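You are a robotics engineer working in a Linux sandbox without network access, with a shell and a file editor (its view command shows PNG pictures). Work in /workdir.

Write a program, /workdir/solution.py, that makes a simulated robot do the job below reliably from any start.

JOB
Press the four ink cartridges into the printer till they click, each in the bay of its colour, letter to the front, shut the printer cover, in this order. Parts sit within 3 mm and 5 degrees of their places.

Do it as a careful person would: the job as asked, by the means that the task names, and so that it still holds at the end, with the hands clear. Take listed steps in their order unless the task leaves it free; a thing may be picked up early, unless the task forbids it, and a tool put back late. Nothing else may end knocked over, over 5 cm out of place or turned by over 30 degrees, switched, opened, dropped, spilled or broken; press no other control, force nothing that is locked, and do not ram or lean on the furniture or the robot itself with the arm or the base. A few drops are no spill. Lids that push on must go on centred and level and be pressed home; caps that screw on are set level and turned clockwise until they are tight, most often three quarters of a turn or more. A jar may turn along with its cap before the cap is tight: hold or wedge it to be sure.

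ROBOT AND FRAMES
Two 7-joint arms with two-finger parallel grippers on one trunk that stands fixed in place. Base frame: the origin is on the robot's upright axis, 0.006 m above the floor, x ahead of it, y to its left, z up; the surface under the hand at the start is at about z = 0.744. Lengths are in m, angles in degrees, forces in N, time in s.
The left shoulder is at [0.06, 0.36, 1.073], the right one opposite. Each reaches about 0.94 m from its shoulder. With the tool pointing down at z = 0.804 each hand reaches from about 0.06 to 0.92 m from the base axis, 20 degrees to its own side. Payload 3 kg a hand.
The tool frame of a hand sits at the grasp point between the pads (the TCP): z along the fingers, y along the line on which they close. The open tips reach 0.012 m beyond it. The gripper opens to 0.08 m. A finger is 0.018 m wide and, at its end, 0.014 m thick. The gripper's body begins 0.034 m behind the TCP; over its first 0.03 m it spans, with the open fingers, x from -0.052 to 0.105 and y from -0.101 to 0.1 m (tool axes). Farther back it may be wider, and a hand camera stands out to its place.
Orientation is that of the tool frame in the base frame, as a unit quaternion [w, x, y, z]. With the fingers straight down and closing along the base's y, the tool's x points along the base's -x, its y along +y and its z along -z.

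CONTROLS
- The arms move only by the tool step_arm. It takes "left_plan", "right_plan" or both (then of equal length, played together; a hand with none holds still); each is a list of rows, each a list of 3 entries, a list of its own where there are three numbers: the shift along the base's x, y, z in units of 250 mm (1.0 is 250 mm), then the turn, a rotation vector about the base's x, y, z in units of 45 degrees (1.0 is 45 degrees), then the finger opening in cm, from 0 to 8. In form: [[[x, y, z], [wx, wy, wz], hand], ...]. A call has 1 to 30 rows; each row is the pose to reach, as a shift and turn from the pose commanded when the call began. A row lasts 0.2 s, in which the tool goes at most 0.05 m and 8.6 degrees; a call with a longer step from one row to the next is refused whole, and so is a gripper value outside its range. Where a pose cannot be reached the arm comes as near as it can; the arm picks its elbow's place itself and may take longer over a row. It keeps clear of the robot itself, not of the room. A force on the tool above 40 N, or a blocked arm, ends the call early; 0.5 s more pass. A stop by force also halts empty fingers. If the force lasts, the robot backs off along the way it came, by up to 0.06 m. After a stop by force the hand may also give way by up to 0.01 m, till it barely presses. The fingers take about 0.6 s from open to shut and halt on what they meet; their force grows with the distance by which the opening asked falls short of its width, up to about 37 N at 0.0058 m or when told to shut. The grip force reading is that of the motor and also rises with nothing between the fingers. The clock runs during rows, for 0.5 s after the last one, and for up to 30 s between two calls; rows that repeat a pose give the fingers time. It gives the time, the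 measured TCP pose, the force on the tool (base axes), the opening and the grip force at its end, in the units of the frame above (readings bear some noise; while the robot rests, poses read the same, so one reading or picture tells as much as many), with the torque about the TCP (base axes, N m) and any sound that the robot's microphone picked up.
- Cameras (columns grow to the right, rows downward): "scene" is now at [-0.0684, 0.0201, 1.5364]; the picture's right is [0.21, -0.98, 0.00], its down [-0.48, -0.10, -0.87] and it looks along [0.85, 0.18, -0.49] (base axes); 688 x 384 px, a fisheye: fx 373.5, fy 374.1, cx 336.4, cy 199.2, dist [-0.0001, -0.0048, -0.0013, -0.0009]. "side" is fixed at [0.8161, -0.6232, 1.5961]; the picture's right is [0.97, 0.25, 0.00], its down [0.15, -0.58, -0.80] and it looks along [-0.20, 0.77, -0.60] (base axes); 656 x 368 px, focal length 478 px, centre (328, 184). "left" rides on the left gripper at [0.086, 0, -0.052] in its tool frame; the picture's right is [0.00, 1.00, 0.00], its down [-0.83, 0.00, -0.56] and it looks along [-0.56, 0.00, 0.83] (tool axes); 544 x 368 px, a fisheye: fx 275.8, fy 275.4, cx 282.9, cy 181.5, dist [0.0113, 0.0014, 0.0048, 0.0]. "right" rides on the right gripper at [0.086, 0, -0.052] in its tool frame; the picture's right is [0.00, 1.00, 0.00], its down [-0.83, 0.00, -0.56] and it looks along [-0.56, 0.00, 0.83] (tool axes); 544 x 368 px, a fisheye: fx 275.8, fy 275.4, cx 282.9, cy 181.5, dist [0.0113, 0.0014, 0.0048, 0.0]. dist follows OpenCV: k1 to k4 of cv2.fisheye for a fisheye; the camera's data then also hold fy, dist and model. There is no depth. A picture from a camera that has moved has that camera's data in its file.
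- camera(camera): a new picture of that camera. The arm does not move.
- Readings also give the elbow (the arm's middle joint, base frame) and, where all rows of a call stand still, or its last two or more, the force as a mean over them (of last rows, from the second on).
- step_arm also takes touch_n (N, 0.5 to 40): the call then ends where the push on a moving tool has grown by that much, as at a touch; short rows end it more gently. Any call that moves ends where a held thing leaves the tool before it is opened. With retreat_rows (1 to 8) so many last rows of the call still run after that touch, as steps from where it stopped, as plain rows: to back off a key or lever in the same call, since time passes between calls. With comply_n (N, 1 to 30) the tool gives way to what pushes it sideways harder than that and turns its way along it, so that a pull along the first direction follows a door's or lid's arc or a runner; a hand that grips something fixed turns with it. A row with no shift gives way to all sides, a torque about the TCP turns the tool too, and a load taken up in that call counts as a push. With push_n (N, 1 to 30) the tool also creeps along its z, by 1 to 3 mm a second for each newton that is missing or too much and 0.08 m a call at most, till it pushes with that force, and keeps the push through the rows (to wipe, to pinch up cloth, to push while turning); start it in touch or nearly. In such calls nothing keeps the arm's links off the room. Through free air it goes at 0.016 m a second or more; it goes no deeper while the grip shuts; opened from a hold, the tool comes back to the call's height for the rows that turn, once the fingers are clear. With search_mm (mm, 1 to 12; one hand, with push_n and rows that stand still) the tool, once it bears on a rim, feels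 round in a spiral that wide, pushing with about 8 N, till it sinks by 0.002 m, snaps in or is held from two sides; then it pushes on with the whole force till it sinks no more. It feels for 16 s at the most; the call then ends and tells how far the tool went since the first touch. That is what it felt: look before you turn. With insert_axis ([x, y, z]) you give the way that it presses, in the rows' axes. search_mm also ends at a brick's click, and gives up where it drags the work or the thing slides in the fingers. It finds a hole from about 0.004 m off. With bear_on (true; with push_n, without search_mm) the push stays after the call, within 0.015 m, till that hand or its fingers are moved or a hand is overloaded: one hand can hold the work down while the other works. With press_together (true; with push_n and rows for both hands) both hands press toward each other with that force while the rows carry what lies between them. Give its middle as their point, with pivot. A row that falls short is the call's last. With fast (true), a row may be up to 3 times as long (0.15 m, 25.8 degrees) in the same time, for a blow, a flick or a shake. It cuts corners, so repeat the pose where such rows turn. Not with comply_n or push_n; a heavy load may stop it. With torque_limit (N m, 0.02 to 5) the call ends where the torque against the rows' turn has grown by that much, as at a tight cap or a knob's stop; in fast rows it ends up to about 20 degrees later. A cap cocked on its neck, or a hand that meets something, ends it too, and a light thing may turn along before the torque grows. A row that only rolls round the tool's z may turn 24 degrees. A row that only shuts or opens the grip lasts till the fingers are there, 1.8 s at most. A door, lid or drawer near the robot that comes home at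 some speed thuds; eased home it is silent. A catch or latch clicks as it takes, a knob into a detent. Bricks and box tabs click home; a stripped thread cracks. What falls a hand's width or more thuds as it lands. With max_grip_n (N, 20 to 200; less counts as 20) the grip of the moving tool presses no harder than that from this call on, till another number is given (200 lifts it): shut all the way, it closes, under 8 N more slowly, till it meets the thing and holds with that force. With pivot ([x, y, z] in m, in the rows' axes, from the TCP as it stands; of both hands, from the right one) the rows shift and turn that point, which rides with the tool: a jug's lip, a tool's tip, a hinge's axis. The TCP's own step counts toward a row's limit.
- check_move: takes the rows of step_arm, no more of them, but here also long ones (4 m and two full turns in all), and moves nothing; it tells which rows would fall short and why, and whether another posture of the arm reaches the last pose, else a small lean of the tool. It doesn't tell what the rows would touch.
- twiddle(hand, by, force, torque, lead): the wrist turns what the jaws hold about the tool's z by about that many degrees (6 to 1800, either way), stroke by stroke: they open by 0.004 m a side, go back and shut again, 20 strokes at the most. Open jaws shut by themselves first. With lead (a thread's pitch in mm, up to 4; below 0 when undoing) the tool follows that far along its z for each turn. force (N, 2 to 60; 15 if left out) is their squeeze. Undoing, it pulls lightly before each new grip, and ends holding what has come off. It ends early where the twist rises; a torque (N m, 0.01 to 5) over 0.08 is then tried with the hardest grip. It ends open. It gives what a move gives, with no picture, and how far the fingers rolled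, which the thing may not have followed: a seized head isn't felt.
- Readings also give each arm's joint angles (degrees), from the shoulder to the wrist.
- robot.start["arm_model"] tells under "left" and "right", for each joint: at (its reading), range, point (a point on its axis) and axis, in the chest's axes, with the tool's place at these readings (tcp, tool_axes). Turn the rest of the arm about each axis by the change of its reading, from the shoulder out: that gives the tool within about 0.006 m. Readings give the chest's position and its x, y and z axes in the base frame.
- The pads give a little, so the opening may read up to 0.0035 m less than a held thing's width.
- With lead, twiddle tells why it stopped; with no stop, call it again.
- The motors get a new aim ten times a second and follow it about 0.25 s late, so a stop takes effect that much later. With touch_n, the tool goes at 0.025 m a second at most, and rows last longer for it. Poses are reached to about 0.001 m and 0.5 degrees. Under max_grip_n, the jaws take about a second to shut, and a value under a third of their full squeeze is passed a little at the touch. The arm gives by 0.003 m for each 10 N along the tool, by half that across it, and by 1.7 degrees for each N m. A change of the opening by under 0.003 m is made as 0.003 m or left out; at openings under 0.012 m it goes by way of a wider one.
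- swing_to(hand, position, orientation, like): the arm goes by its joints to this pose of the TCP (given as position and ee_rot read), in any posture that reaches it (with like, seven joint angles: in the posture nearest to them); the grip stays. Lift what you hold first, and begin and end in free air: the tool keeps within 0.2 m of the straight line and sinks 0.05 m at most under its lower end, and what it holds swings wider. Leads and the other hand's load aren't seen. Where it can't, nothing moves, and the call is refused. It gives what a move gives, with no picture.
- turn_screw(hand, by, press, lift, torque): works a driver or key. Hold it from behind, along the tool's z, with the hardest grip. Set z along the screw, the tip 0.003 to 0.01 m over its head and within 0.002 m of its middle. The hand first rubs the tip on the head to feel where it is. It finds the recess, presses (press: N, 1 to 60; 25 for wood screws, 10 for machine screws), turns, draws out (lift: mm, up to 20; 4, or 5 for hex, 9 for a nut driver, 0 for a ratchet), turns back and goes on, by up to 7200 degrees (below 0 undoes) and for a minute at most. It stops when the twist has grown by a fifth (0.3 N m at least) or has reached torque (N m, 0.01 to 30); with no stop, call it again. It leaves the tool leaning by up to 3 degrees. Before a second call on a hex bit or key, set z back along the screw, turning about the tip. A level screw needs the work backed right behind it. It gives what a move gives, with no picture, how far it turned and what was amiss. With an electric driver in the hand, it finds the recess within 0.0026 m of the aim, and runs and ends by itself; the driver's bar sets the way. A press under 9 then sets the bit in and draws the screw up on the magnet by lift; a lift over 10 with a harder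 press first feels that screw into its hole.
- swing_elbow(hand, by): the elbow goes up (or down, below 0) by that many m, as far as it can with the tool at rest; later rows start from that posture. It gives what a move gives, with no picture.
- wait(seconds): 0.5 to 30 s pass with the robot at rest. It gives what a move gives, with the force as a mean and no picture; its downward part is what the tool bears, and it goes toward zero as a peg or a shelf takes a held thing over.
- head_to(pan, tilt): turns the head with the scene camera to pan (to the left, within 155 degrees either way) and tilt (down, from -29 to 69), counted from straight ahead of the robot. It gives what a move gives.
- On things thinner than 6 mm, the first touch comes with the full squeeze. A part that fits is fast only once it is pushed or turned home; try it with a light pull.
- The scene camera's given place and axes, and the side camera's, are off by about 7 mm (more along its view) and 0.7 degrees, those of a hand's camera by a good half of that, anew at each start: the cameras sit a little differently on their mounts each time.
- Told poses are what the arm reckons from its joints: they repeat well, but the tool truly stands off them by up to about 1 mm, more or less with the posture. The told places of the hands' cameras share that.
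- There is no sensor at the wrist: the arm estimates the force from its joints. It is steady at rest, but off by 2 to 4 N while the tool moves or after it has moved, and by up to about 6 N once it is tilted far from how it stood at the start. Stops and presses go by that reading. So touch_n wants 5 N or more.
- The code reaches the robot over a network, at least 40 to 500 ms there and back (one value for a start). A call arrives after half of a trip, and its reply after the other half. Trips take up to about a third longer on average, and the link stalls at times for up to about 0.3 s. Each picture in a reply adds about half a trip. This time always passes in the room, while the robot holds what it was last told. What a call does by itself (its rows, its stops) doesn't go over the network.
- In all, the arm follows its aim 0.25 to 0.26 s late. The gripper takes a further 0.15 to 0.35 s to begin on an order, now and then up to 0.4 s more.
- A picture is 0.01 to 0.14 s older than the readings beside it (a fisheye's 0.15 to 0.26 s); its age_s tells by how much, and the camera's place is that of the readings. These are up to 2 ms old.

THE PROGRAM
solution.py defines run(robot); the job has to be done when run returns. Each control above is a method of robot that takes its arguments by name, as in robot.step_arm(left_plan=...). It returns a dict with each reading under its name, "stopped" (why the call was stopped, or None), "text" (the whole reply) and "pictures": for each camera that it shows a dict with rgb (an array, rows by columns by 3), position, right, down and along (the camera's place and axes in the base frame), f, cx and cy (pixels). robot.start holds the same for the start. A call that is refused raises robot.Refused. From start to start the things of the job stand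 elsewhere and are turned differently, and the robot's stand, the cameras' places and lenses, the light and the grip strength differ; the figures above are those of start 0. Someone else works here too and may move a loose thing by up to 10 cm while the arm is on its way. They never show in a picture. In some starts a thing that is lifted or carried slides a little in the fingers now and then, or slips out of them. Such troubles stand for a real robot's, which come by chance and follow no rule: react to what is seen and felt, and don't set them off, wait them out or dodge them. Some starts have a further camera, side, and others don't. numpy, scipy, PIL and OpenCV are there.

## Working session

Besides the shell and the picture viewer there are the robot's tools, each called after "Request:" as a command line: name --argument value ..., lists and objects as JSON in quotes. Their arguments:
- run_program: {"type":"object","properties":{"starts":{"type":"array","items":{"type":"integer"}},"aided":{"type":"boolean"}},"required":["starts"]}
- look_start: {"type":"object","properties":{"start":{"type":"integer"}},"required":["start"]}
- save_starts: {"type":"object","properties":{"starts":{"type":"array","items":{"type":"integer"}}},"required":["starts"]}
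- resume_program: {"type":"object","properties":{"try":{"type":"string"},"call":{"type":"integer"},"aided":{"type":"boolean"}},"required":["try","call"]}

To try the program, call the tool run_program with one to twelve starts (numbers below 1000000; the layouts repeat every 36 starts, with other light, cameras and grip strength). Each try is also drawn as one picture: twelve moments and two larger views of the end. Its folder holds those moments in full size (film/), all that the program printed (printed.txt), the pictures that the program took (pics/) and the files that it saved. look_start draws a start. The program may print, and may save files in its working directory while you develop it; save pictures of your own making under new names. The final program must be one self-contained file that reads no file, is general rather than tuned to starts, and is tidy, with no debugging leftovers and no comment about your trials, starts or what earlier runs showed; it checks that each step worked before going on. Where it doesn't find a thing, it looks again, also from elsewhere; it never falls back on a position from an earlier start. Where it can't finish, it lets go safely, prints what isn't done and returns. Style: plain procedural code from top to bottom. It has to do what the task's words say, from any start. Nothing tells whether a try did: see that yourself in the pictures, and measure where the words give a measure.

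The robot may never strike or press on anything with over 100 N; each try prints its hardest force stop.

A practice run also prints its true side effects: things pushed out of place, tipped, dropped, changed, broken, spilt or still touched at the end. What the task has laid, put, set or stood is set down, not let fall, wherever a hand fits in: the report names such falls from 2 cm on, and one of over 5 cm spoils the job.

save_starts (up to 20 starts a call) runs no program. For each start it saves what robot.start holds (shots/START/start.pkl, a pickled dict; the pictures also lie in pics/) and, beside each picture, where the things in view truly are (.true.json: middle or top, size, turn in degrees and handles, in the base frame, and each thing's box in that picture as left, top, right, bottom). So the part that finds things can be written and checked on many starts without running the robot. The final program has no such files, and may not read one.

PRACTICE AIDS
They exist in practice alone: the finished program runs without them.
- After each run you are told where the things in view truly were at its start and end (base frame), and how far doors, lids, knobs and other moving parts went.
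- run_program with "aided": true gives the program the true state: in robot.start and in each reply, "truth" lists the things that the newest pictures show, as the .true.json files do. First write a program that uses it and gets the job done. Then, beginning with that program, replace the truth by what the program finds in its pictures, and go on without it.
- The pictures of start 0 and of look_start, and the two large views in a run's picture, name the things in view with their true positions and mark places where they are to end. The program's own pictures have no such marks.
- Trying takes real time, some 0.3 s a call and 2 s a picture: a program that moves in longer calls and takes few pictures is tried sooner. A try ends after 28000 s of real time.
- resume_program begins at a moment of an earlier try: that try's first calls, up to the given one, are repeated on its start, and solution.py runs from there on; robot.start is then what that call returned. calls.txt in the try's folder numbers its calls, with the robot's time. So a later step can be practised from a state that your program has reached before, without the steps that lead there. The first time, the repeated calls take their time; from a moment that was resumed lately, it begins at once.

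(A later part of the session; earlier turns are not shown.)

```bash
cd /workdir && ls && wc -l src/*.py
```

```text
ba0.py
ba1.py
ba2.py
ba3.py
ba4.py
ba5.pkl
ba5.py
build.sh
cam.py
dev.py
fg.py
lg.sh
lib0.py
mont.py
mount0.npy
pics
runs
shots
show.py
sim0.py
sim1.py
sim2.py
solution.py
src
start0
sub.py
summ.py
t1.py
t10.py
t11.py
t12.py
t13.py
t14.py
t15.py
t16.py
t17.py
t18.py
t19.py
t2.py
t20.py
t21.py
t22.py
t23.py
t24.py
t25.py
t3.py
t4.py
t5.py
t6.py
t7.py
t8.py
t9.py
top.py
tr.sh
v
vw.py
  107 src/a_head.py
  149 src/b_arm.py
  157 src/c_see.py
  166 src/d_find.py
  131 src/e_way.py
   66 src/f_look.py
  128 src/g_plan.py
  143 src/h_carry.py
   56 src/j_cover.py
   59 src/w_run.py
   45 src/x_collect.py
   26 src/y_debug.py
    6 src/z_survey.py
 1239 total
```

```bash
cd /workdir && cat src/a_head.py src/b_arm.py src/c_see.py
```

```text
"""Press four ink cartridges into the bays of their colours, then shut the printer cover.

Lengths are in metres and angles in degrees. A pose is a pair (position, 3x3 axes).
Printer frame: origin in the middle of the cover's hinge, x to the back, y to the left, z up.
Cartridge frame: origin in the middle of the body, axes like the printer's when it sits in its bay.
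"""
import functools
import itertools

import cv2
import numpy as np
from scipy.spatial.transform import Rotation

X, Y, Z = np.eye(3)
DOWN = np.diag([-1.0, 1.0, -1.0])       # fingers down, hand camera toward the robot
SIDE = {"left": 1, "right": -1}

# The robot.
TIP = 0.012                             # finger tips beyond the TCP
LENS = np.array([0.0866, 0.0, -0.052])  # hand camera in the tool frame, as drawn
LENS_AXES = Rotation.from_euler("xyz", [-34.2, 0, 90], degrees=True).as_matrix()
HOVER = 0.06                            # height over a grip from which the hand looks and goes down

DESK = 0.75                             # rough height of the desk, only to begin looking

# The printer.
HINGE_HEIGHT = 0.139                    # over the desk
PRINTER_MIDDLE = np.array([-0.03, 0.0, -0.071])
PRINTER_HALF = np.array([0.13, 0.178, 0.068])
CARRIAGE = np.array([-0.0734, -0.051, -0.042])   # top of the carriage, amid the four bays
BAY_Y = {"black": 0.039, "cyan": 0.013, "magenta": -0.013, "yellow": -0.039}
LABEL_X = -0.0335                       # colour labels, from the middle of the bays
SEATED = 0.031                          # top of a latched cartridge over the carriage
COVER_LENGTH = 0.151
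COVER_HALF_WIDTH = 0.138
TAB_LENGTH = 0.166

# The cartridges.
HALF = np.array([0.0225, 0.0077, 0.028])
LABEL_MIDDLE = 0.008                    # the white label on the top, behind the middle
CHAMFER = 0.0015                        # round the foot
HOLDER_FLOOR = 0.005                    # a cartridge in the holder stands this much over the desk

# Weights of red, green and blue that bring out each colour.
BRIGHT = np.ones(3) / 3
INK = {"black": -BRIGHT, "cyan": np.array([-1, 0.5, 0.5]),
       "magenta": np.array([0.5, -1, 0.5]), "yellow": np.array([0.5, 0.5, -1])}


class Trouble(Exception):
    """A step cannot be done."""


# ---------------------------------------------------------------- geometry

def turn(axis, degrees):
    return Rotation.from_rotvec(np.asarray(axis, float) * degrees, degrees=True).as_matrix()


def turn_vector(axes):
    return Rotation.from_matrix(axes).as_rotvec(degrees=True)


def unit(vector):
    return vector / (np.linalg.norm(vector, axis=-1, keepdims=True) + 1e-12)


def heading(vector):
    return np.degrees(np.arctan2(vector[..., 1], vector[..., 0]))


def angle_between(first, second):
    return np.degrees(np.arccos(np.clip(first @ second, -1, 1)))


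def squared(axes, direction):
    """The axes, turned a little so that the nearest of them lies along the direction."""
    nearest = max([*axes.T, *-axes.T], key=direction.dot)
    return turn(unit(np.cross(nearest, direction)), angle_between(nearest, direction)) @ axes


def compose(outer, inner):
    return outer[0] + outer[1] @ inner[0], outer[1] @ inner[1]


def invert(pose):
    return -pose[0] @ pose[1], pose[1].T


def shifted(pose, shift):
    return pose[0] + shift, pose[1]


def place(pose, points):
    """Points of the pose's own frame, in the outer frame."""
    return pose[0] + np.asarray(points, float) @ pose[1].T


def local(pose, points):
    """Points of the outer frame, in the pose's own frame."""
    return (np.asarray(points, float) - pose[0]) @ pose[1]


def grid(*ranges):
    return np.array(list(itertools.product(*ranges)), float)


# ---------------------------------------------------------------- the arms

def shoulder(job, hand):
    return job["chest"] + job["arms"][hand]["point"][0]


def arm_chain(job, hand, angles):
    """For rows of joint angles: the joints' points and axes, the TCP and the tool's axes."""
    arm = job["arms"][hand]
    spin = np.tile(np.eye(3), (len(angles), 1, 1))
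    shift = np.tile(job["chest"], (len(angles), 1))
    points, axes = [], []
    for point, axis, change in zip(arm["point"], arm["axis"], (angles - arm["at"]).T):
        points.append(spin @ point + shift)
        axes.append(spin @ axis)
        spin = spin @ turn(np.outer(change, axis), 1)
        shift = points[-1] - spin @ point
    return np.stack(points, 1), np.stack(axes, 1), spin @ arm["tcp"] + shift, spin @ arm["tool_axes"].T


def arm_postures(job, hand, poses):
    """Elbow-up joint angles for tool poses, the joints' points, and which poses are well within reach."""
    goal = np.array([pose[0] for pose in poses])
    goal_axes = np.array([pose[1] for pose in poses])
    bearing = heading(goal - shoulder(job, hand))
    angles = np.tile([0.0, 25.0, 0.0, 95.0, 0.0, 60.0, 0.0], (len(poses), 1))
    angles[:, 0] = -SIDE[hand] * bearing
    angles[:, 6] = SIDE[hand] * (heading(goal_axes[:, :, 1]) - 90 - bearing)
    upright = np.array([0, 0, 0.3, 0, 0.1, 0, 0])
    for step in range(30):
        points, axes, tcp, tool = arm_chain(job, hand, angles)
        miss = np.hstack([goal - tcp, 0.2 * np.radians(turn_vector(goal_axes @ tool.transpose(0, 2, 1)))])
        slopes = np.concatenate([np.cross(axes, tcp[:, None] - points), 0.2 * axes], 2)
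        ease = -np.radians(angles) * upright * (step < 22)
        rest = miss - np.einsum("nj,njk->nk", ease, slopes)
        normal = slopes.transpose(0, 2, 1) @ slopes + 2e-4 * np.eye(6)
        change = np.degrees(ease + (slopes @ np.linalg.solve(normal, rest[..., None]))[..., 0])
        angles += change / np.maximum(1, np.abs(change).max(1, keepdims=True) / 20)
    angles[:, 6] = (angles[:, 6] + 225) % 360 - 225
    low, high = job["arms"][hand]["range"].T
    good = (np.linalg.norm(miss, axis=1) < 0.002) & (np.abs(angles[:, 2]) < 50) & (angles[:, 3] > 43)
    return angles, points, good & np.all((angles > low + 5) & (angles < high - 5), 1)


def awkwardness(angles):
    """A cost for a posture with a nearly stretched elbow, or a wrist that is nearly straight or rolled far."""
    return (max(0, 65 - angles[3]) / 100 + min(2.5, max(0, abs(angles[4]) - 50) / 12 + max(0, 14 - angles[5]) / 3)
            + abs(angles[6] + 45) / 2000)


def tool_pose(job, hand):
    w, x, y, z = job["reading"][hand + "_ee_rot"]
    return np.array(job["reading"][hand + "_position"]), Rotation.from_quat([x, y, z, w]).as_matrix()


def joint_angles(job, hand):
    return np.array(job["reading"][hand + "_joint angles"])


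def grip_width(job, hand):
    return job["reading"][hand + "_grip_width"]


def note(job, reply):
    job["reading"] = reply
    job["heard"] += str(reply.get("heard") or "")


def settle(job, hand):
    """Let the arm come to rest, and reckon further moves from where it truly is."""
    note(job, job["robot"].wait(seconds=0.6))
    job["aim"][hand] = tool_pose(job, hand)


def follow(job, hand, poses, **options):
    """Lead the tool through poses, one a row. Returns why it was stopped, or None."""
    for first in range(0, len(poses), 30):
        position, axes = job["aim"][hand]
        part = poses[first:first + 30]
        rows = [[((p - position) / 0.25).tolist(), (turn_vector(a @ axes.T) / 45).tolist(),
                 100 * job["opening"][hand]] for p, a in part]
        note(job, job["robot"].step_arm(**{hand + "_plan": rows}, **options))
        job["aim"][hand] = part[-1]
        fell_short = np.linalg.norm(tool_pose(job, hand)[0] - part[-1][0]) > 0.02
        stopped = job["reading"]["stopped"] or ("the arm fell short" if fell_short else None)
        if stopped or "push_n" in options:
            settle(job, hand)
        if job["held"] and (grip_width(job, hand) < 0.01 or job["reading"][hand + "_grip_force"] < 3):
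            job["opening"][hand], job["held"] = opening_for(job["held"]), None
            raise Trouble(f"the {job['colour']} cartridge slipped out of the fingers")
        if stopped:
            return stopped
    return None


def straight(start, goal, speed):
    """Evenly spaced row poses along the straight way from start to goal."""
    shift, spin = goal[0] - start[0], turn_vector(goal[1] @ start[1].T)
    count = int(max(np.linalg.norm(shift) / (0.2 * speed), np.linalg.norm(spin) / 7) + 1)
    return [(start[0] + shift * k / count, turn(spin, k / count) @ start[1]) for k in range(1, count + 1)]


def move(job, hand, goal, speed=0.1, **options):
    return follow(job, hand, straight(job["aim"][hand], goal, speed), **options)


def lift(job, hand, height, speed=0.06):
    return move(job, hand, shifted(job["aim"][hand], height * Z), speed)


def lower(job, hand, goal, speed=0.025):
    """Go down to the goal unless something is felt twice running. Returns how far above it the tool has stayed."""
    if move(job, hand, goal, speed, touch_n=7):
        move(job, hand, goal, 0.012, touch_n=11)
    return tool_pose(job, hand)[0][2] - goal[0][2]


def set_fingers(job, hand, opening):
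    if opening != job["opening"][hand]:
        job["opening"][hand] = opening
        follow(job, hand, [job["aim"][hand]] * 3)


def swinging(job, hand, start, goal):
    """Row poses from start to goal that turn the hand the way round which its last joint allows."""
    ends = []
    for position, axes in (start, goal):
        lean = unit(np.cross(axes[:, 2], Z)) * angle_between(axes[:, 2], -Z)
        middle = heading(position - shoulder(job, hand)) - 45 * SIDE[hand]
        yaw = heading((turn(lean, -1) @ axes)[:, 1]) - 90
        ends.append(np.r_[position, lean, middle + (yaw - middle + 180) % 360 - 180])
    change = ends[1] - ends[0]
    count = int(max(np.linalg.norm(change[:3]) / 0.035, np.linalg.norm(change[3:]) / 6.5) + 1)
    rows = [ends[0] + change * k / count for k in range(1, count + 1)]
    return [(row[:3], turn(row[3:6], 1) @ turn(Z, row[6]) @ DOWN) for row in rows]


def new_job(robot):
    start = robot.start
    job = {"robot": robot, "reading": start, "heard": "", "chest": np.array(start["chest position"]),
           "arms": {hand: {key: np.array(value) for key, value in start["arm_model"][hand].items()} for hand in SIDE},
           "opening": {hand: 0.08 for hand in SIDE}, "mount": {hand: (LENS, LENS_AXES) for hand in SIDE},
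           "printer": None, "cover": [100, 110, 120, 130], "cartridges": {}, "held": None, "colour": None, "out": None,
           "ruled out": {colour: [] for colour in BAY_Y}, "failed grips": [], "shots": [], "seated": [],
           "setbacks": []}
    job["aim"] = {hand: tool_pose(job, hand) for hand in SIDE}
    return job




# ---------------------------------------------------------------- fitting outlines to pictures

def develop(job, hand, picture, tool, width):
    """A hand camera's picture, white-balanced, with the pose of the tool and of the camera."""
    rgb = cv2.GaussianBlur(picture["rgb"].astype(np.float32), (0, 0), 0.7)
    rgb /= np.percentile(rgb, 75, axis=(0, 1)).astype(np.float32)
    return {"rgb": rgb, "lens": picture, "tool": tool, "width": width, "camera": compose(tool, job["mount"][hand])}


def photograph(job, hand):
    settle(job, hand)
    picture = job["robot"].camera(camera=hand)["pictures"][hand]
    return develop(job, hand, picture, tool_pose(job, hand), grip_width(job, hand))


def project(shot, points):
    """Pixels of points of the base frame in a fisheye picture."""
    lens, seen = shot["lens"], local(shot["camera"], points)
    off_axis = np.hypot(seen[..., 0], seen[..., 1]) + 1e-12
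    angle = np.arctan2(off_axis, seen[..., 2])
    scale = angle * np.polyval([*lens["dist"][::-1], 1], angle ** 2) / off_axis
    return seen[..., :2] * scale[..., None] * [lens["f"], lens["fy"]] + [lens["cx"], lens["cy"]]


def sample(image, pixels, outside=0):
    """The image's values at a two-dimensional array of pixels."""
    return cv2.remap(image, pixels.astype(np.float32), None, cv2.INTER_LINEAR, borderValue=(outside,) * 3)


def edge(start, end, inward, facing, contrast, rim=False):
    """Samples along an edge. Going inward, the colour changes by contrast. A rim counts only as a silhouette."""
    count = max(3, int(np.linalg.norm(np.subtract(end, start)) / 0.003))
    points = np.linspace(start, end, 2 * count + 1)[1::2]
    return np.hstack([points, np.tile(np.r_[inward, facing, contrast, rim], (count, 1))])


def rectangle(middle, half, facing, contrast, rim=False):
    """The four edges of a rectangle that is square to the axes."""
    first, second = np.eye(3)[np.abs(facing) < 0.5]
    sides = [(sign * across, along) for across, along in ((first, second), (second, first)) for sign in (1, -1)]
    return np.vstack([edge(middle - (inward + along) * half, middle - (inward - along) * half,
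                           inward, facing, contrast, rim) for inward, along in sides])


def in_picture(shot, points):
    pixels = project(shot, points)
    return np.all((pixels > 8) & (pixels < np.array(shot["rgb"].shape[1::-1]) - 8), 1)


def visible(shot, pose, edges):
    toward = unit(local(pose, shot["camera"][0]) - edges[:, :3])
    shown = ((np.sum(toward * edges[:, 6:9], 1) > 0.3 * (1 - edges[:, 12]))
             & (np.sum(toward * edges[:, 3:6], 1) > edges[:, 12] - 1)
             & (np.abs(np.sum(toward * np.cross(edges[:, 3:6], edges[:, 6:9]), 1)) < 0.95))
    return edges[shown & in_picture(shot, place(pose, edges[:, :3]))]


def nudged(pose, change):
    return compose(pose, (change[:3], turn(change[3:], 1)))


def edge_misses(shot, pose, edges, reach):
    """How far each edge sample lies from the picture's edge, how clear that is, and how the pose moves it."""
    points, inward = edges[:, :3], edges[:, 3:6]
    pixels = project(shot, place(pose, points))
    along = project(shot, place(pose, points + 1e-4 * np.cross(inward, edges[:, 6:9]))) - pixels
    across = unit(along[:, ::-1] * [1, -1])
    across *= np.sign(np.sum(across * (project(shot, place(pose, points + 1e-4 * inward)) - pixels), 1))[:, None]
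    steps = np.arange(-reach - 1.5, reach + 1.6, 0.5)
    colours = sample(shot["rgb"], pixels[:, None] + steps[:, None] * across[:, None])
    level = np.einsum("nsc,nc->ns", colours, edges[:, 9:12])
    rise = level[:, 4:] - level[:, :-4]
    best = 1 + np.argmax((rise * np.exp(-0.5 * (steps[2:-2] / reach) ** 2))[:, 1:-1], 1)
    before, peak, after = (rise[np.arange(len(rise)), best + k] for k in (-1, 0, 1))
    miss = steps[best + 2] + np.clip(0.25 * (after - before) / np.maximum(2 * peak - before - after, 1e-6), -1, 1)
    clear = np.clip(peak / (0.03 + 0.1 * colours.mean((1, 2))) - 0.3, 0, 1)
    slopes = [np.sum((project(shot, place(nudged(pose, step), points)) - pixels) * across, 1) / 1e-5
              for step in 1e-5 * np.eye(6)]
    return miss, clear, np.stack(slopes, 1)


def fit(shots, edges, pose, spread, reaches):
    """Refine a pose, known to within spread (shifts, then turns), seeking its edges within reaches of pixels.

    Returns the pose and the share of the edges that the pictures bear out.
    """
    change, support = np.zeros(6), 0.0
    for reach in reaches:
        now = nudged(pose, change)
        shown = [(shot, visible(shot, now, edges)) for shot in shots]
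        found = [edge_misses(shot, now, part, reach) for shot, part in shown if len(part)]
        if not found:
            return pose, 0.0
        miss, clear, slopes = (np.concatenate(part) for part in zip(*found))
        stiffness, step = np.diag(4 / np.square(spread)), np.zeros(6)
        for tolerance in (reach, reach / 2, reach / 4):
            weighted = slopes.T * clear / (1 + ((miss - slopes @ step) / tolerance) ** 2)
            step = np.linalg.solve(weighted @ slopes + stiffness, weighted @ miss - stiffness @ change)
        change += step
        support = np.mean(clear * (np.abs(miss - slopes @ step) < 1.2))
    return nudged(pose, change), support


def agreement(shots, edges, positions, axes, gap):
    """For each position: the edge samples whose two sides, gap apart, show the contrast, less those that don't."""
    total = np.zeros(len(positions))
    points, inward, facing = (edges[:, k:k + 3] @ axes.T for k in (0, 3, 6))
    step = unit(inward - edges[:, 12:] * facing) * gap / 2
    for shot in shots:
        toward = unit(shot["camera"][0] - positions)
        shown = (toward @ facing.T > 0.3 * (1 - edges[:, 12])) & (toward @ inward.T > edges[:, 12] - 1)
        used = shown.any(0)
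        if used.any():
            inner, outer = (sample(shot["rgb"], project(shot, positions[:, None] + side[used]), np.nan)
                            for side in (points + step, points - step))
            rise = np.sum((inner - outer) * edges[used, 9:12], 2) / (0.04 + 0.12 * (inner + outer) @ BRIGHT)
            total += np.nansum((np.tanh(rise) - 0.25) * shown[:, used], 1)
    return total


def best_poses(shots, edges, positions, orientations, gap, count=1):
    """Of all pairs of a position and an orientation, those that agree best with the pictures."""
    scores = np.array([agreement(shots, edges, positions, axes, gap) for axes in orientations])
    best = []
    while len(best) < count and np.isfinite(scores).any():
        row, column = np.unravel_index(scores.argmax(), scores.shape)
        best.append((positions[column], orientations[row]))
        scores[:, np.linalg.norm(positions - positions[column], axis=1) < 0.011] = -np.inf
    return best


def finger_edges(width):
    """The outline of the dark finger pads, in the tool frame."""
    edges = []
    for side in (1, -1):
        back, front = side * (width / 2 + 0.009), side * (width / 2 + 0.001)
        edges += [edge([0.009, back, -0.005], [0.009, back, 0.01], -side * Y, X, -BRIGHT),
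                  edge([0.009, back, -0.005], [-0.009, back, -0.005], -side * Y, -Z, -BRIGHT),
                  edge([0.009, back, 0.01], [0.009, front, 0.01], -Z, X, -BRIGHT),
                  edge([-0.009, back, -0.005], [-0.009, front, -0.005], X, -Z, -BRIGHT)]
    return np.vstack(edges)


def calibrate(job, hand, shots):
    """Find how the camera sits on the hand from the fingers in its pictures. Returns whether they were seen."""
    mount, edges = job["mount"][hand], finger_edges(shots[0]["width"])
    views = [dict(shot, camera=mount) for shot in shots]
    fingers, = best_poses(views, edges, grid(*[np.arange(-0.014, 0.0141, 0.001)] * 3), [np.eye(3)], 0.002)
    fingers, support = fit(views, edges, fingers, [0.005] * 3 + [0.5] * 3, (3, 2, 2, 2))
    if support < 0.5:
        return False
    job["mount"][hand] = compose(invert(fingers), mount)
    for shot in shots:
        shot["camera"] = compose(shot["tool"], job["mount"][hand])
    return True
```

```bash
cd /workdir && cat src/d_find.py src/e_way.py src/f_look.py
```

```text
# ---------------------------------------------------------------- finding things in pictures

def inked(shots, positions, colour):
    """Which positions have this colour close by in most of the pictures that show them."""
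    levels = []
    for shot in shots:
        ink = cv2.dilate(shot["rgb"] @ INK[colour].astype(np.float32), np.ones((7, 7)))
        levels.append(sample(ink, project(shot, positions)[None], np.nan)[0])
    levels = np.array(levels) - (-0.55 if colour == "black" else 0.15)
    return (levels > 0).sum(0) > (levels < 0).sum(0)


def turned(axes, axis, angles):
    return [turn(axis, angle) @ axes for angle in angles]


def carriage_edges():
    """The colour labels and the dark mouths of the bays, from the middle of the magenta label."""
    edges = []
    for colour, y in BAY_Y.items():
        label = (y - BAY_Y["magenta"]) * Y
        edges += [rectangle(label, [0.009, 0.011, 0], Z, BRIGHT),
                  rectangle(label, [0.0077, 0.0097, 0], Z, INK[colour]),
                  rectangle(label - LABEL_X * X, [0.023, 0.008, 0], Z, -2 * BRIGHT)]
    return np.vstack(edges)


def find_carriage(shot):
    """The pose of the magenta label on the carriage, and the share of the carriage's edges borne out."""
    spots = grid(np.arange(0.45, 1.0, 0.004), np.arange(-0.65, 0.25, 0.004), [DESK + HINGE_HEIGHT + CARRIAGE[2]])
    edges = carriage_edges()
    guesses = best_poses([shot], edges[::2], spots[inked([shot], spots, "magenta")],
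                         turned(np.eye(3), Z, range(-32, 33, 4)), 0.005, 3)
    fits = [fit([shot], edges, guess, [0.01] * 3 + [0.1, 0.1, 5], (3, 2, 2, 2)) for guess in guesses]
    return max(fits, key=lambda result: result[1], default=(None, 0.0))


@functools.cache
def cartridge_edges(colour):
    """The body's silhouette, the white letter plate on its front and, counting thrice, the white label on its top."""
    rims = np.vstack([rectangle(facing * HALF, HALF, facing, INK[colour], True) for facing in (X, -X, Y, -Y, Z, -Z)])
    rims[:, 2] = np.maximum(rims[:, 2], CHAMFER - HALF[2])
    beside_label = (rims[:, 2] > HALF[2] - 0.003) & (rims[:, 0] > -0.007)
    paper = np.maximum(-INK[colour], -0.2)
    plate = rectangle([-HALF[0], 0, 0.015], [0, 0.0064, 0.0064], -X, paper)
    label = rectangle([LABEL_MIDDLE, 0, HALF[2]], [0.0127, 0.0065, 0], Z, paper)
    return np.vstack([rims[~beside_label], plate, label, label, label])


def cartridge_marks(colour):
    """Short lines from which label, letter plate, chip and key rib stretch away, as far as they show on this colour."""
    paper, rib = np.maximum(-INK[colour], -0.2), BAY_Y[colour] / 8
    marks = [edge([-0.005, -0.003, HALF[2]], [-0.005, 0.003, HALF[2]], X, Z, paper),
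             edge([-HALF[0], -0.004, 0.006], [-HALF[0], 0.004, 0.006], Z, -X, paper)] * 3
    if colour != "yellow":
        marks.append(edge([HALF[0], -0.003, -0.002], [HALF[0], 0.003, -0.002], Z, X, paper))
    if colour != "black":
        marks += [edge([0.0235, rib, -0.005], [0.026, rib, -0.005], -Z, side, INK[colour]) for side in (Y, -Y)]
    return np.vstack(marks)


def right_way_round(shots, colour, pose):
    """The pose, or one with the same silhouette or the same place of the label if that agrees clearly better."""
    alike = [pose] + [compose(pose, (np.zeros(3), turn(axis, 180))) for axis in (X, Y, Z)]
    edges, gaps = cartridge_marks(colour), np.linspace(0.006, 0.03, 10)
    if pose[1][2, 2] > 0.7:
        alike.append(compose(pose, (2 * LABEL_MIDDLE * X, turn(Z, 180))))
        edges, gaps = cartridge_edges(colour), [0.003]
    return max(alike, key=lambda other: 5 * (other is pose) + sum(
        agreement(shots, edges, other[0][None], other[1], gap)[0] for gap in gaps))


def half_height(axes):
    return np.abs(axes[2]) @ HALF


def colours_at(shot, pose, points):
    return sample(shot["rgb"], project(shot, place(pose, points))[None], 1)[0]


def is_ink(rgb, colour):
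    """Which of these picture colours are those of the cartridge's plastic."""
    bright = rgb @ BRIGHT
    strengths = {name: rgb @ weights / (0.2 + bright) for name, weights in INK.items()}
    strongest = np.max(list(strengths.values()), 0)
    if colour == "black":
        return (strongest < 0.2) & (bright < 0.55)
    return (strongest > 0.16) & (strengths[colour] == strongest)


def likeness(shots, colour, pose):
    """From 0 to 1: whether the colour fills the outline and ends there, and whether an upturned side is plain."""
    edges, inside, outside, blemish = cartridge_edges(colour), [], [], []
    for shot in shots:
        rims = visible(shot, pose, edges[edges[:, 12] > 0])
        if len(rims) and in_picture(shot, place(pose, edges[:, :3])).mean() > 0.8:
            inner, outer = (colours_at(shot, pose, rims[:, :3] + by * (rims[:, 3:6] - rims[:, 6:9])) for by in (0.002, -0.0025))
            inside.append(is_ink(inner, colour).mean())
            outside.append((is_ink(outer, colour) & (outer @ BRIGHT < 1.3 * inner @ BRIGHT)).mean())
            side = grid(np.linspace(-0.7, 0.7, 6), [np.sign(pose[1][2, 1])], np.linspace(-0.7, 0.7, 7)) * HALF
            bright = (colours_at(shot, pose, side) @ BRIGHT).reshape(6, 7)
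            rough = max(np.diff(bright, 2, axis).std() for axis in (0, 1)) / (bright.mean() + 0.1)
            blemish.append(rough * (abs(pose[1][2, 1]) > 0.7))
    if not inside:
        return 0.0
    return min(1, np.mean(inside) / 0.7) * (1 - 0.5 * np.mean(outside)) * np.interp(min(blemish), [0.15, 0.4], [1, 0.3])


def refine_resting(shots, colour, pose, reach):
    """Fit a resting cartridge within reach of a guess. Returns its pose and its merit, from 0 to 1."""
    steps, edges = np.linspace(-reach, reach, int(reach / 0.0008)), cartridge_edges(colour)
    outline = edges if pose[1][2, 2] > 0.7 else edges[edges[:, 12] > 0]
    pose, = best_poses(shots, outline[::2], pose[0] + grid(steps, steps, [0]),
                       turned(pose[1], Z, range(-12, 13, 4)), 0.003)
    upward = np.abs(pose[1][2])
    spread = np.r_[0.006 - 0.005 * upward, 0.1 + 8 * upward]
    pixels = np.clip(0.8 / min(np.linalg.norm(shot["camera"][0] - pose[0]) for shot in shots), 3, 6)
    pose, _ = fit(shots, outline, pose, spread, (pixels, 2))
    pose, support = fit(shots, edges, right_way_round(shots, colour, pose), spread, (pixels, 2.5, 2))
    return pose, support * likeness(shots, colour, pose)


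def find_cartridge(job, colour):
    """The likeliest pose of a cartridge, resting on any face on the desk or in the holder, and its merit."""
    spots = grid(np.arange(-0.46, 0.2, 0.005), np.arange(-0.36, 0.7, 0.005), [-HINGE_HEIGHT])
    spots = place(job["printer"], spots[(spots[:, 0] < -0.16) | (np.abs(spots[:, 1]) > 0.18)])
    for position in [pose[0] for pose in job["cartridges"].values()] + job["ruled out"][colour]:
        spots = spots[np.linalg.norm((spots - position)[:, :2], axis=1) > 0.014]
    shots, edges, found = job["shots"], cartridge_edges(colour), []
    for rest, trust in ((np.eye(3), 1), (turn(X, 90), 1), (turn(Y, 90), 0.7), (turn(X, 180), 0.7)):
        middles = spots + (half_height(rest) + 0.7 * HOLDER_FLOOR * (rest[2, 2] == 1)) * Z
        for guess in best_poses(shots, edges[::3], middles[inked(shots, middles, colour)],
                                turned(rest, Z, range(0, 360, 15)), 0.005, 3):
            pose, merit = refine_resting(shots, colour, guess, 0.005)
            found.append((pose, trust * merit))
    LOG("found", colour, *[(np.round(local(job["printer"], p[0]) * 1000).tolist(), round(float(m), 2)) for p, m in sorted(found, key=lambda r: -r[1])[:2]]); job["dev"] = found
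    return max(found, key=lambda result: result[1], default=(None, 0.0))


def find_held(shot, colour, held):
    """The pose in the tool's frame of a held cartridge, which may have slid or turned between the pads, or None."""
    view, edges = dict(shot, camera=compose(invert(shot["tool"]), shot["camera"])), cartridge_edges(colour)
    steps, closing = np.arange(-0.015, 0.0151, 0.0015), np.abs(held[1][1])
    guesses, found = [held], []
    for spin in turned(np.eye(3), Y, range(-36, 37, 12)):
        guesses += best_poses([view], edges[::2], spin @ held[0] + grid(steps, [0], steps),
                              turned(spin @ held[1], Y, (-4, 0, 4)), 0.002)
    for guess in guesses:
        pose, support = fit([view], edges, right_way_round([view], colour, guess),
                            np.r_[0.005 - 0.003 * closing, 1 + 8 * closing], (4, 3, 2, 2, 2))
        merit = support * likeness([shot], colour, compose(shot["tool"], pose))
        change = 10 * np.linalg.norm(pose[0] - held[0]) + np.linalg.norm(turn_vector(pose[1] @ held[1].T)) / 70
        found.append((pose, merit, merit - min(change, 0.18 if closing[1] > 0.7 else 0.5)))
    pose, merit, _ = max(found, key=lambda result: result[2])
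    LOG("held", colour, (pose[0] - held[0]) * 1000, turn_vector(pose[1] @ held[1].T), round(merit, 2))
    return pose if merit > 0.35 else None


def cluttered(shots, points):
    """Which points no picture shows against the bare desk, so that something may stand there."""
    free = np.zeros(len(points), bool)
    for shot in shots:
        free |= sample(shot["bare"], project(shot, points)[None])[0] > 0.5
    return ~free


# ---------------------------------------------------------------- keeping clear

def box_points(low, high):
    """Points on the surface of a box."""
    points = grid(*[np.linspace(a, b, int(abs(b - a) / 0.014) + 2) for a, b in zip(low, high)])
    return points[np.any(np.isclose(points, low) | np.isclose(points, high), 1)]


@functools.cache
def hand_points(opening):
    """Points on the hand in the tool frame: body, plug box, camera, its stalk, wrist and fingers."""
    boxes = [([-0.022, -0.103, -0.12], [0.022, 0.103, -0.034]), ([-0.052, -0.035, -0.09], [-0.025, 0.035, -0.044]),
             ([0.075, -0.02, -0.085], [0.107, 0.02, -0.05]), ([0.025, -0.01, -0.1], [0.075, 0.01, -0.075]),
             ([-0.06, -0.06, -0.25], [0.06, 0.06, -0.12])]
    for side in (1, -1):
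        inner = side * opening / 2
        boxes += [([-0.009, inner, -0.006], [0.009, inner + side * 0.014, TIP]),
                  ([-0.009, inner + side * 0.01, -0.02], [0.009, inner + side * 0.02, -0.012]),
                  ([-0.009, inner + side * 0.015, -0.034], [0.009, inner + side * 0.026, -0.021])]
    return np.vstack([box_points(low, high) for low, high in boxes])


def cover_pose(job, angle):
    """The cover's frame: the printer's, turned with the cover, which reaches out along its -x."""
    return compose(job["printer"], (np.zeros(3), turn(Y, angle)))


def obstacles(job, spared=None, margin=0.008):
    """Boxes to keep out of, as pairs of a pose and half sizes: printer, desk, cover and cartridges."""
    boxes = [(compose(job["printer"], (PRINTER_MIDDLE, np.eye(3))), PRINTER_HALF + margin),
             (compose(job["printer"], ([0, 0, -HINGE_HEIGHT - 0.1], np.eye(3))), [1, 1, 0.101])]
    for angle in job["cover"]:
        boxes.append((compose(cover_pose(job, angle), ([-TAB_LENGTH / 2, 0, 0], np.eye(3))), [0.095, 0.15, 0.016]))
    return boxes + [(pose, HALF + 0.001) for colour, pose in job["cartridges"].items() if colour != spared]


def is_clear(boxes, points):
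    return not any(np.all(np.abs(local(pose, points)) < half, -1).any() for pose, half in boxes)


def parking_pose(job, hand):
    return shoulder(job, hand) + [0.57, 0.13 * SIDE[hand], 0.09], turn(Z, -90 * SIDE[hand]) @ DOWN


def can_take(job, hand, poses, points, boxes):
    """Which tool poses the arm reaches with these points of the hand, and its wrist, clear of boxes and other hand."""
    angles, joints, good = arm_postures(job, hand, poses)
    boxes = boxes + [(shifted(parking_pose(job, other), 0.19 * Z), [0.08, 0.12, 0.21]) for other in SIDE if other != hand]
    wide = [(pose, np.add(half, 0.06)) for pose, half in boxes]
    for k in np.flatnonzero(good):
        good[k] = is_clear(boxes, place(poses[k], points)) and is_clear(wide, joints[k, 3:])
    return good, angles


def round_the_front(job, poses):
    """The same way, bent so that it leads along the printer's front instead of across its top."""
    first, last = local(job["printer"], [poses[0][0], poses[-1][0]])
    corners = place(job["printer"], [first, np.minimum(first, [-0.28, 9, 9]), np.minimum(last, [-0.28, 9, 9]), last])
    return [(np.array([(1 - t) ** 3, 3 * t * (1 - t) ** 2, 3 * t ** 2 * (1 - t), t ** 3]) @ corners, axes)
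            for t, (_, axes) in zip(np.linspace(0, 1, len(poses)), poses)]


def route(job, hand, start, goal, points, boxes):
    """Row poses that go up, across and down to the goal without touching anything, or None."""
    heights = (-0.06, 0.008, 0.04, 0.08, 0.14, 0.22) if job["held"] else (0.008, 0.04, 0.08, 0.14, 0.22, -0.055)
    for bent, height in itertools.product((bool(job["held"]), not job["held"]), heights):
        ends = [shifted(pose, max(0, job["printer"][0][2] + height - place(pose, points)[:, 2].min()) * Z)
                for pose in (start, goal)]
        across = [ends[0], *swinging(job, hand, *ends)]
        rows = [start]
        for pose in [*(round_the_front(job, across) if bent else across), goal]:
            rows += straight(rows[-1], pose, 0.2)
        good, angles = can_take(job, hand, rows[1:], points, boxes)
        if good[2:].all() and np.all(np.abs(np.diff(angles[:, 6])) < 150):
            return rows[1:]
    return None


def go(job, hand, goal):
    """Take the hand, and what it holds, through free air to the goal, and bring the elbow up if it has drifted."""
    points, held = hand_points(max(job["opening"][hand], round(grip_width(job, hand), 2))), job["held"]
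    if held:
        points = np.vstack([points, place(held, box_points(-HALF, HALF))])
    start = job["aim"][hand]
    rows = route(job, hand, start, goal, points, obstacles(job)) if job["printer"] else swinging(job, hand, start, goal)
    if rows is None:
        raise Trouble(f"no free way for the {hand} hand")
    job["out"] = hand
    stopped = follow(job, hand, rows)
    if abs(np.prod(np.sin(np.radians(joint_angles(job, hand)[1:3])))) > 0.25:
        note(job, job["robot"].swing_elbow(hand=hand, by=0.3))
        LOG("ELBOW", joint_angles(job, hand).round(), (tool_pose(job, hand)[0] - goal[0]) * 1000)
    if stopped:
        raise Trouble(f"the {hand} hand was stopped on its way ({stopped})")


def park(job, hand):
    """Take the empty hand out of the way, and unwind the arm there."""
    pose = parking_pose(job, hand)
    if abs(joint_angles(job, hand)[0]) < 150:
        go(job, hand, pose)
    else:
        lift(job, hand, pose[0][2] - job["aim"][hand][0][2], 0.15)
    angles = arm_postures(job, hand, [pose])[0][0]
    if np.abs(joint_angles(job, hand) - angles).max() > 25:
        x, y, z, w = Rotation.from_matrix(pose[1]).as_quat().tolist()
        LOG("UNWIND", joint_angles(job, hand).round())
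        job["robot"].swing_to(hand=hand, position=pose[0].tolist(), orientation=[w, x, y, z], like=angles.tolist())
        settle(job, hand)
        LOG("UNWOUND", joint_angles(job, hand).round())
    job["out"] = None


def travel(job, hand, goal):
    """Go to the goal, after parking the other hand, or this one if its shoulder has wound round."""
    if job["out"] and (job["out"] != hand or (abs(joint_angles(job, hand)[2]) > 90 and not job["held"])):
        park(job, job["out"])
    go(job, hand, goal)


def viewpoint(job, hand, target, height):
    """A tool pose within reach whose camera looks at the target from that far above it."""
    bearing = turn(Z, heading(target - shoulder(job, hand)))
    poses = []
    for back in np.arange(0.2 * height, 0.5, 0.03):
        axes = bearing @ turn(Y, 22 - np.degrees(np.arctan2(back, height))) @ DOWN
        poses.append((target + height * Z - back * bearing[:, 0] - axes @ LENS, axes))
    good, _ = can_take(job, hand, poses, hand_points(0.08), obstacles(job) if job["printer"] else [])
    return poses[good.argmax()] if good.any() else None


# ---------------------------------------------------------------- looking round

def desk_view(shot):
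    """The picture without the rows in which the fingers stand, and with a mask of the bare desk."""
    rgb = shot["rgb"][:int(project(shot, place(shot["tool"], [0.009, 0.04, TIP]))[1])]
    bright = rgb.mean(2)
    smooth = cv2.morphologyEx(bright, cv2.MORPH_GRADIENT, np.ones((3, 3))) < 0.1
    bare = (smooth & (bright > 0.55) & (np.ptp(rgb, axis=2) < 0.15)).astype(np.float32)
    return dict(shot, rgb=rgb, bare=cv2.morphologyEx(bare, cv2.MORPH_OPEN, np.ones((15, 15))))


def find_printer(job):
    """Find the carriage from high up, then measure it from close by."""
    park(job, "left")
    to_label = CARRIAGE + [LABEL_X, BAY_Y["magenta"], 0], np.eye(3)
    for x, y in ((0.7, -0.25), (0.7, -0.1), (0.7, -0.4), (0.55, -0.25), (0.85, -0.25)):
        job["printer"] = None
        travel(job, "right", viewpoint(job, "right", np.array([x, y, DESK + 0.1]), 0.36))
        shots = [photograph(job, "right")]
        label, support = find_carriage(shots[0]) if calibrate(job, "right", shots) else (None, 0)
        if support < 0.6:
            continue
        job["printer"] = compose(label, invert(to_label))
        for height in (0.1, 0.025):
            travel(job, "right", compose(job["printer"], ([-0.085, CARRIAGE[1], height], DOWN)))
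            shots.append(photograph(job, "right"))
        calibrate(job, "right", shots)
        label, support = fit(shots[1:], carriage_edges(), label, [0.01] * 3 + [0.05, 0.05, 5], (8, 5, 3, 2, 2))
        if support > 0.6:
            job["printer"] = place(label, -to_label[0]), turn(Z, heading(label[1][:, 0]))
            return
    raise Trouble("the printer's carriage was not found")


def survey(job, targets, height):
    """Pictures of places on the desk, given in the printer's frame, each by the nearer hand."""
    shots = {hand: [] for hand in SIDE}
    for x, y in targets:
        hand = "left" if y > 0.1 else "right"
        pose = viewpoint(job, hand, place(job["printer"], [x, y, -HINGE_HEIGHT]), height)
        if pose:
            job["opening"][hand] = 0.08
            travel(job, hand, pose)
            shots[hand].append(photograph(job, hand))
    if shots["left"] and not calibrate(job, "left", shots["left"]):
        raise Trouble("the left camera does not see the fingers")
    job["shots"] = [desk_view(shot) for hand in SIDE for shot in shots[hand]]


def look_for(job, colours):
    """Find these cartridges, looking from ever more places. A doubtful find counts only for want of a better one."""
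    near = [(-0.12, 0.23), (-0.12, 0.4), (-0.25, 0.27)]
    wide = [(-0.05, -0.28), (-0.36, -0.22), (-0.34, 0.0), (-0.38, 0.2), (-0.38, 0.42), (-0.36, 0.6),
            (-0.12, 0.55), (-0.16, 0.32), (0.08, 0.3)]
    doubtful = {}
    for targets, height in ((near, 0.28), (wide, 0.32)):
        missing = [colour for colour in reversed(colours) if colour not in job["cartridges"]]
        if missing:
            survey(job, targets, height)
        for colour in missing:
            pose, merit = find_cartridge(job, colour)
            if merit > 0.36:
                (job["cartridges"] if merit > 0.52 else doubtful)[colour] = pose
    job["cartridges"] = doubtful | job["cartridges"]
```

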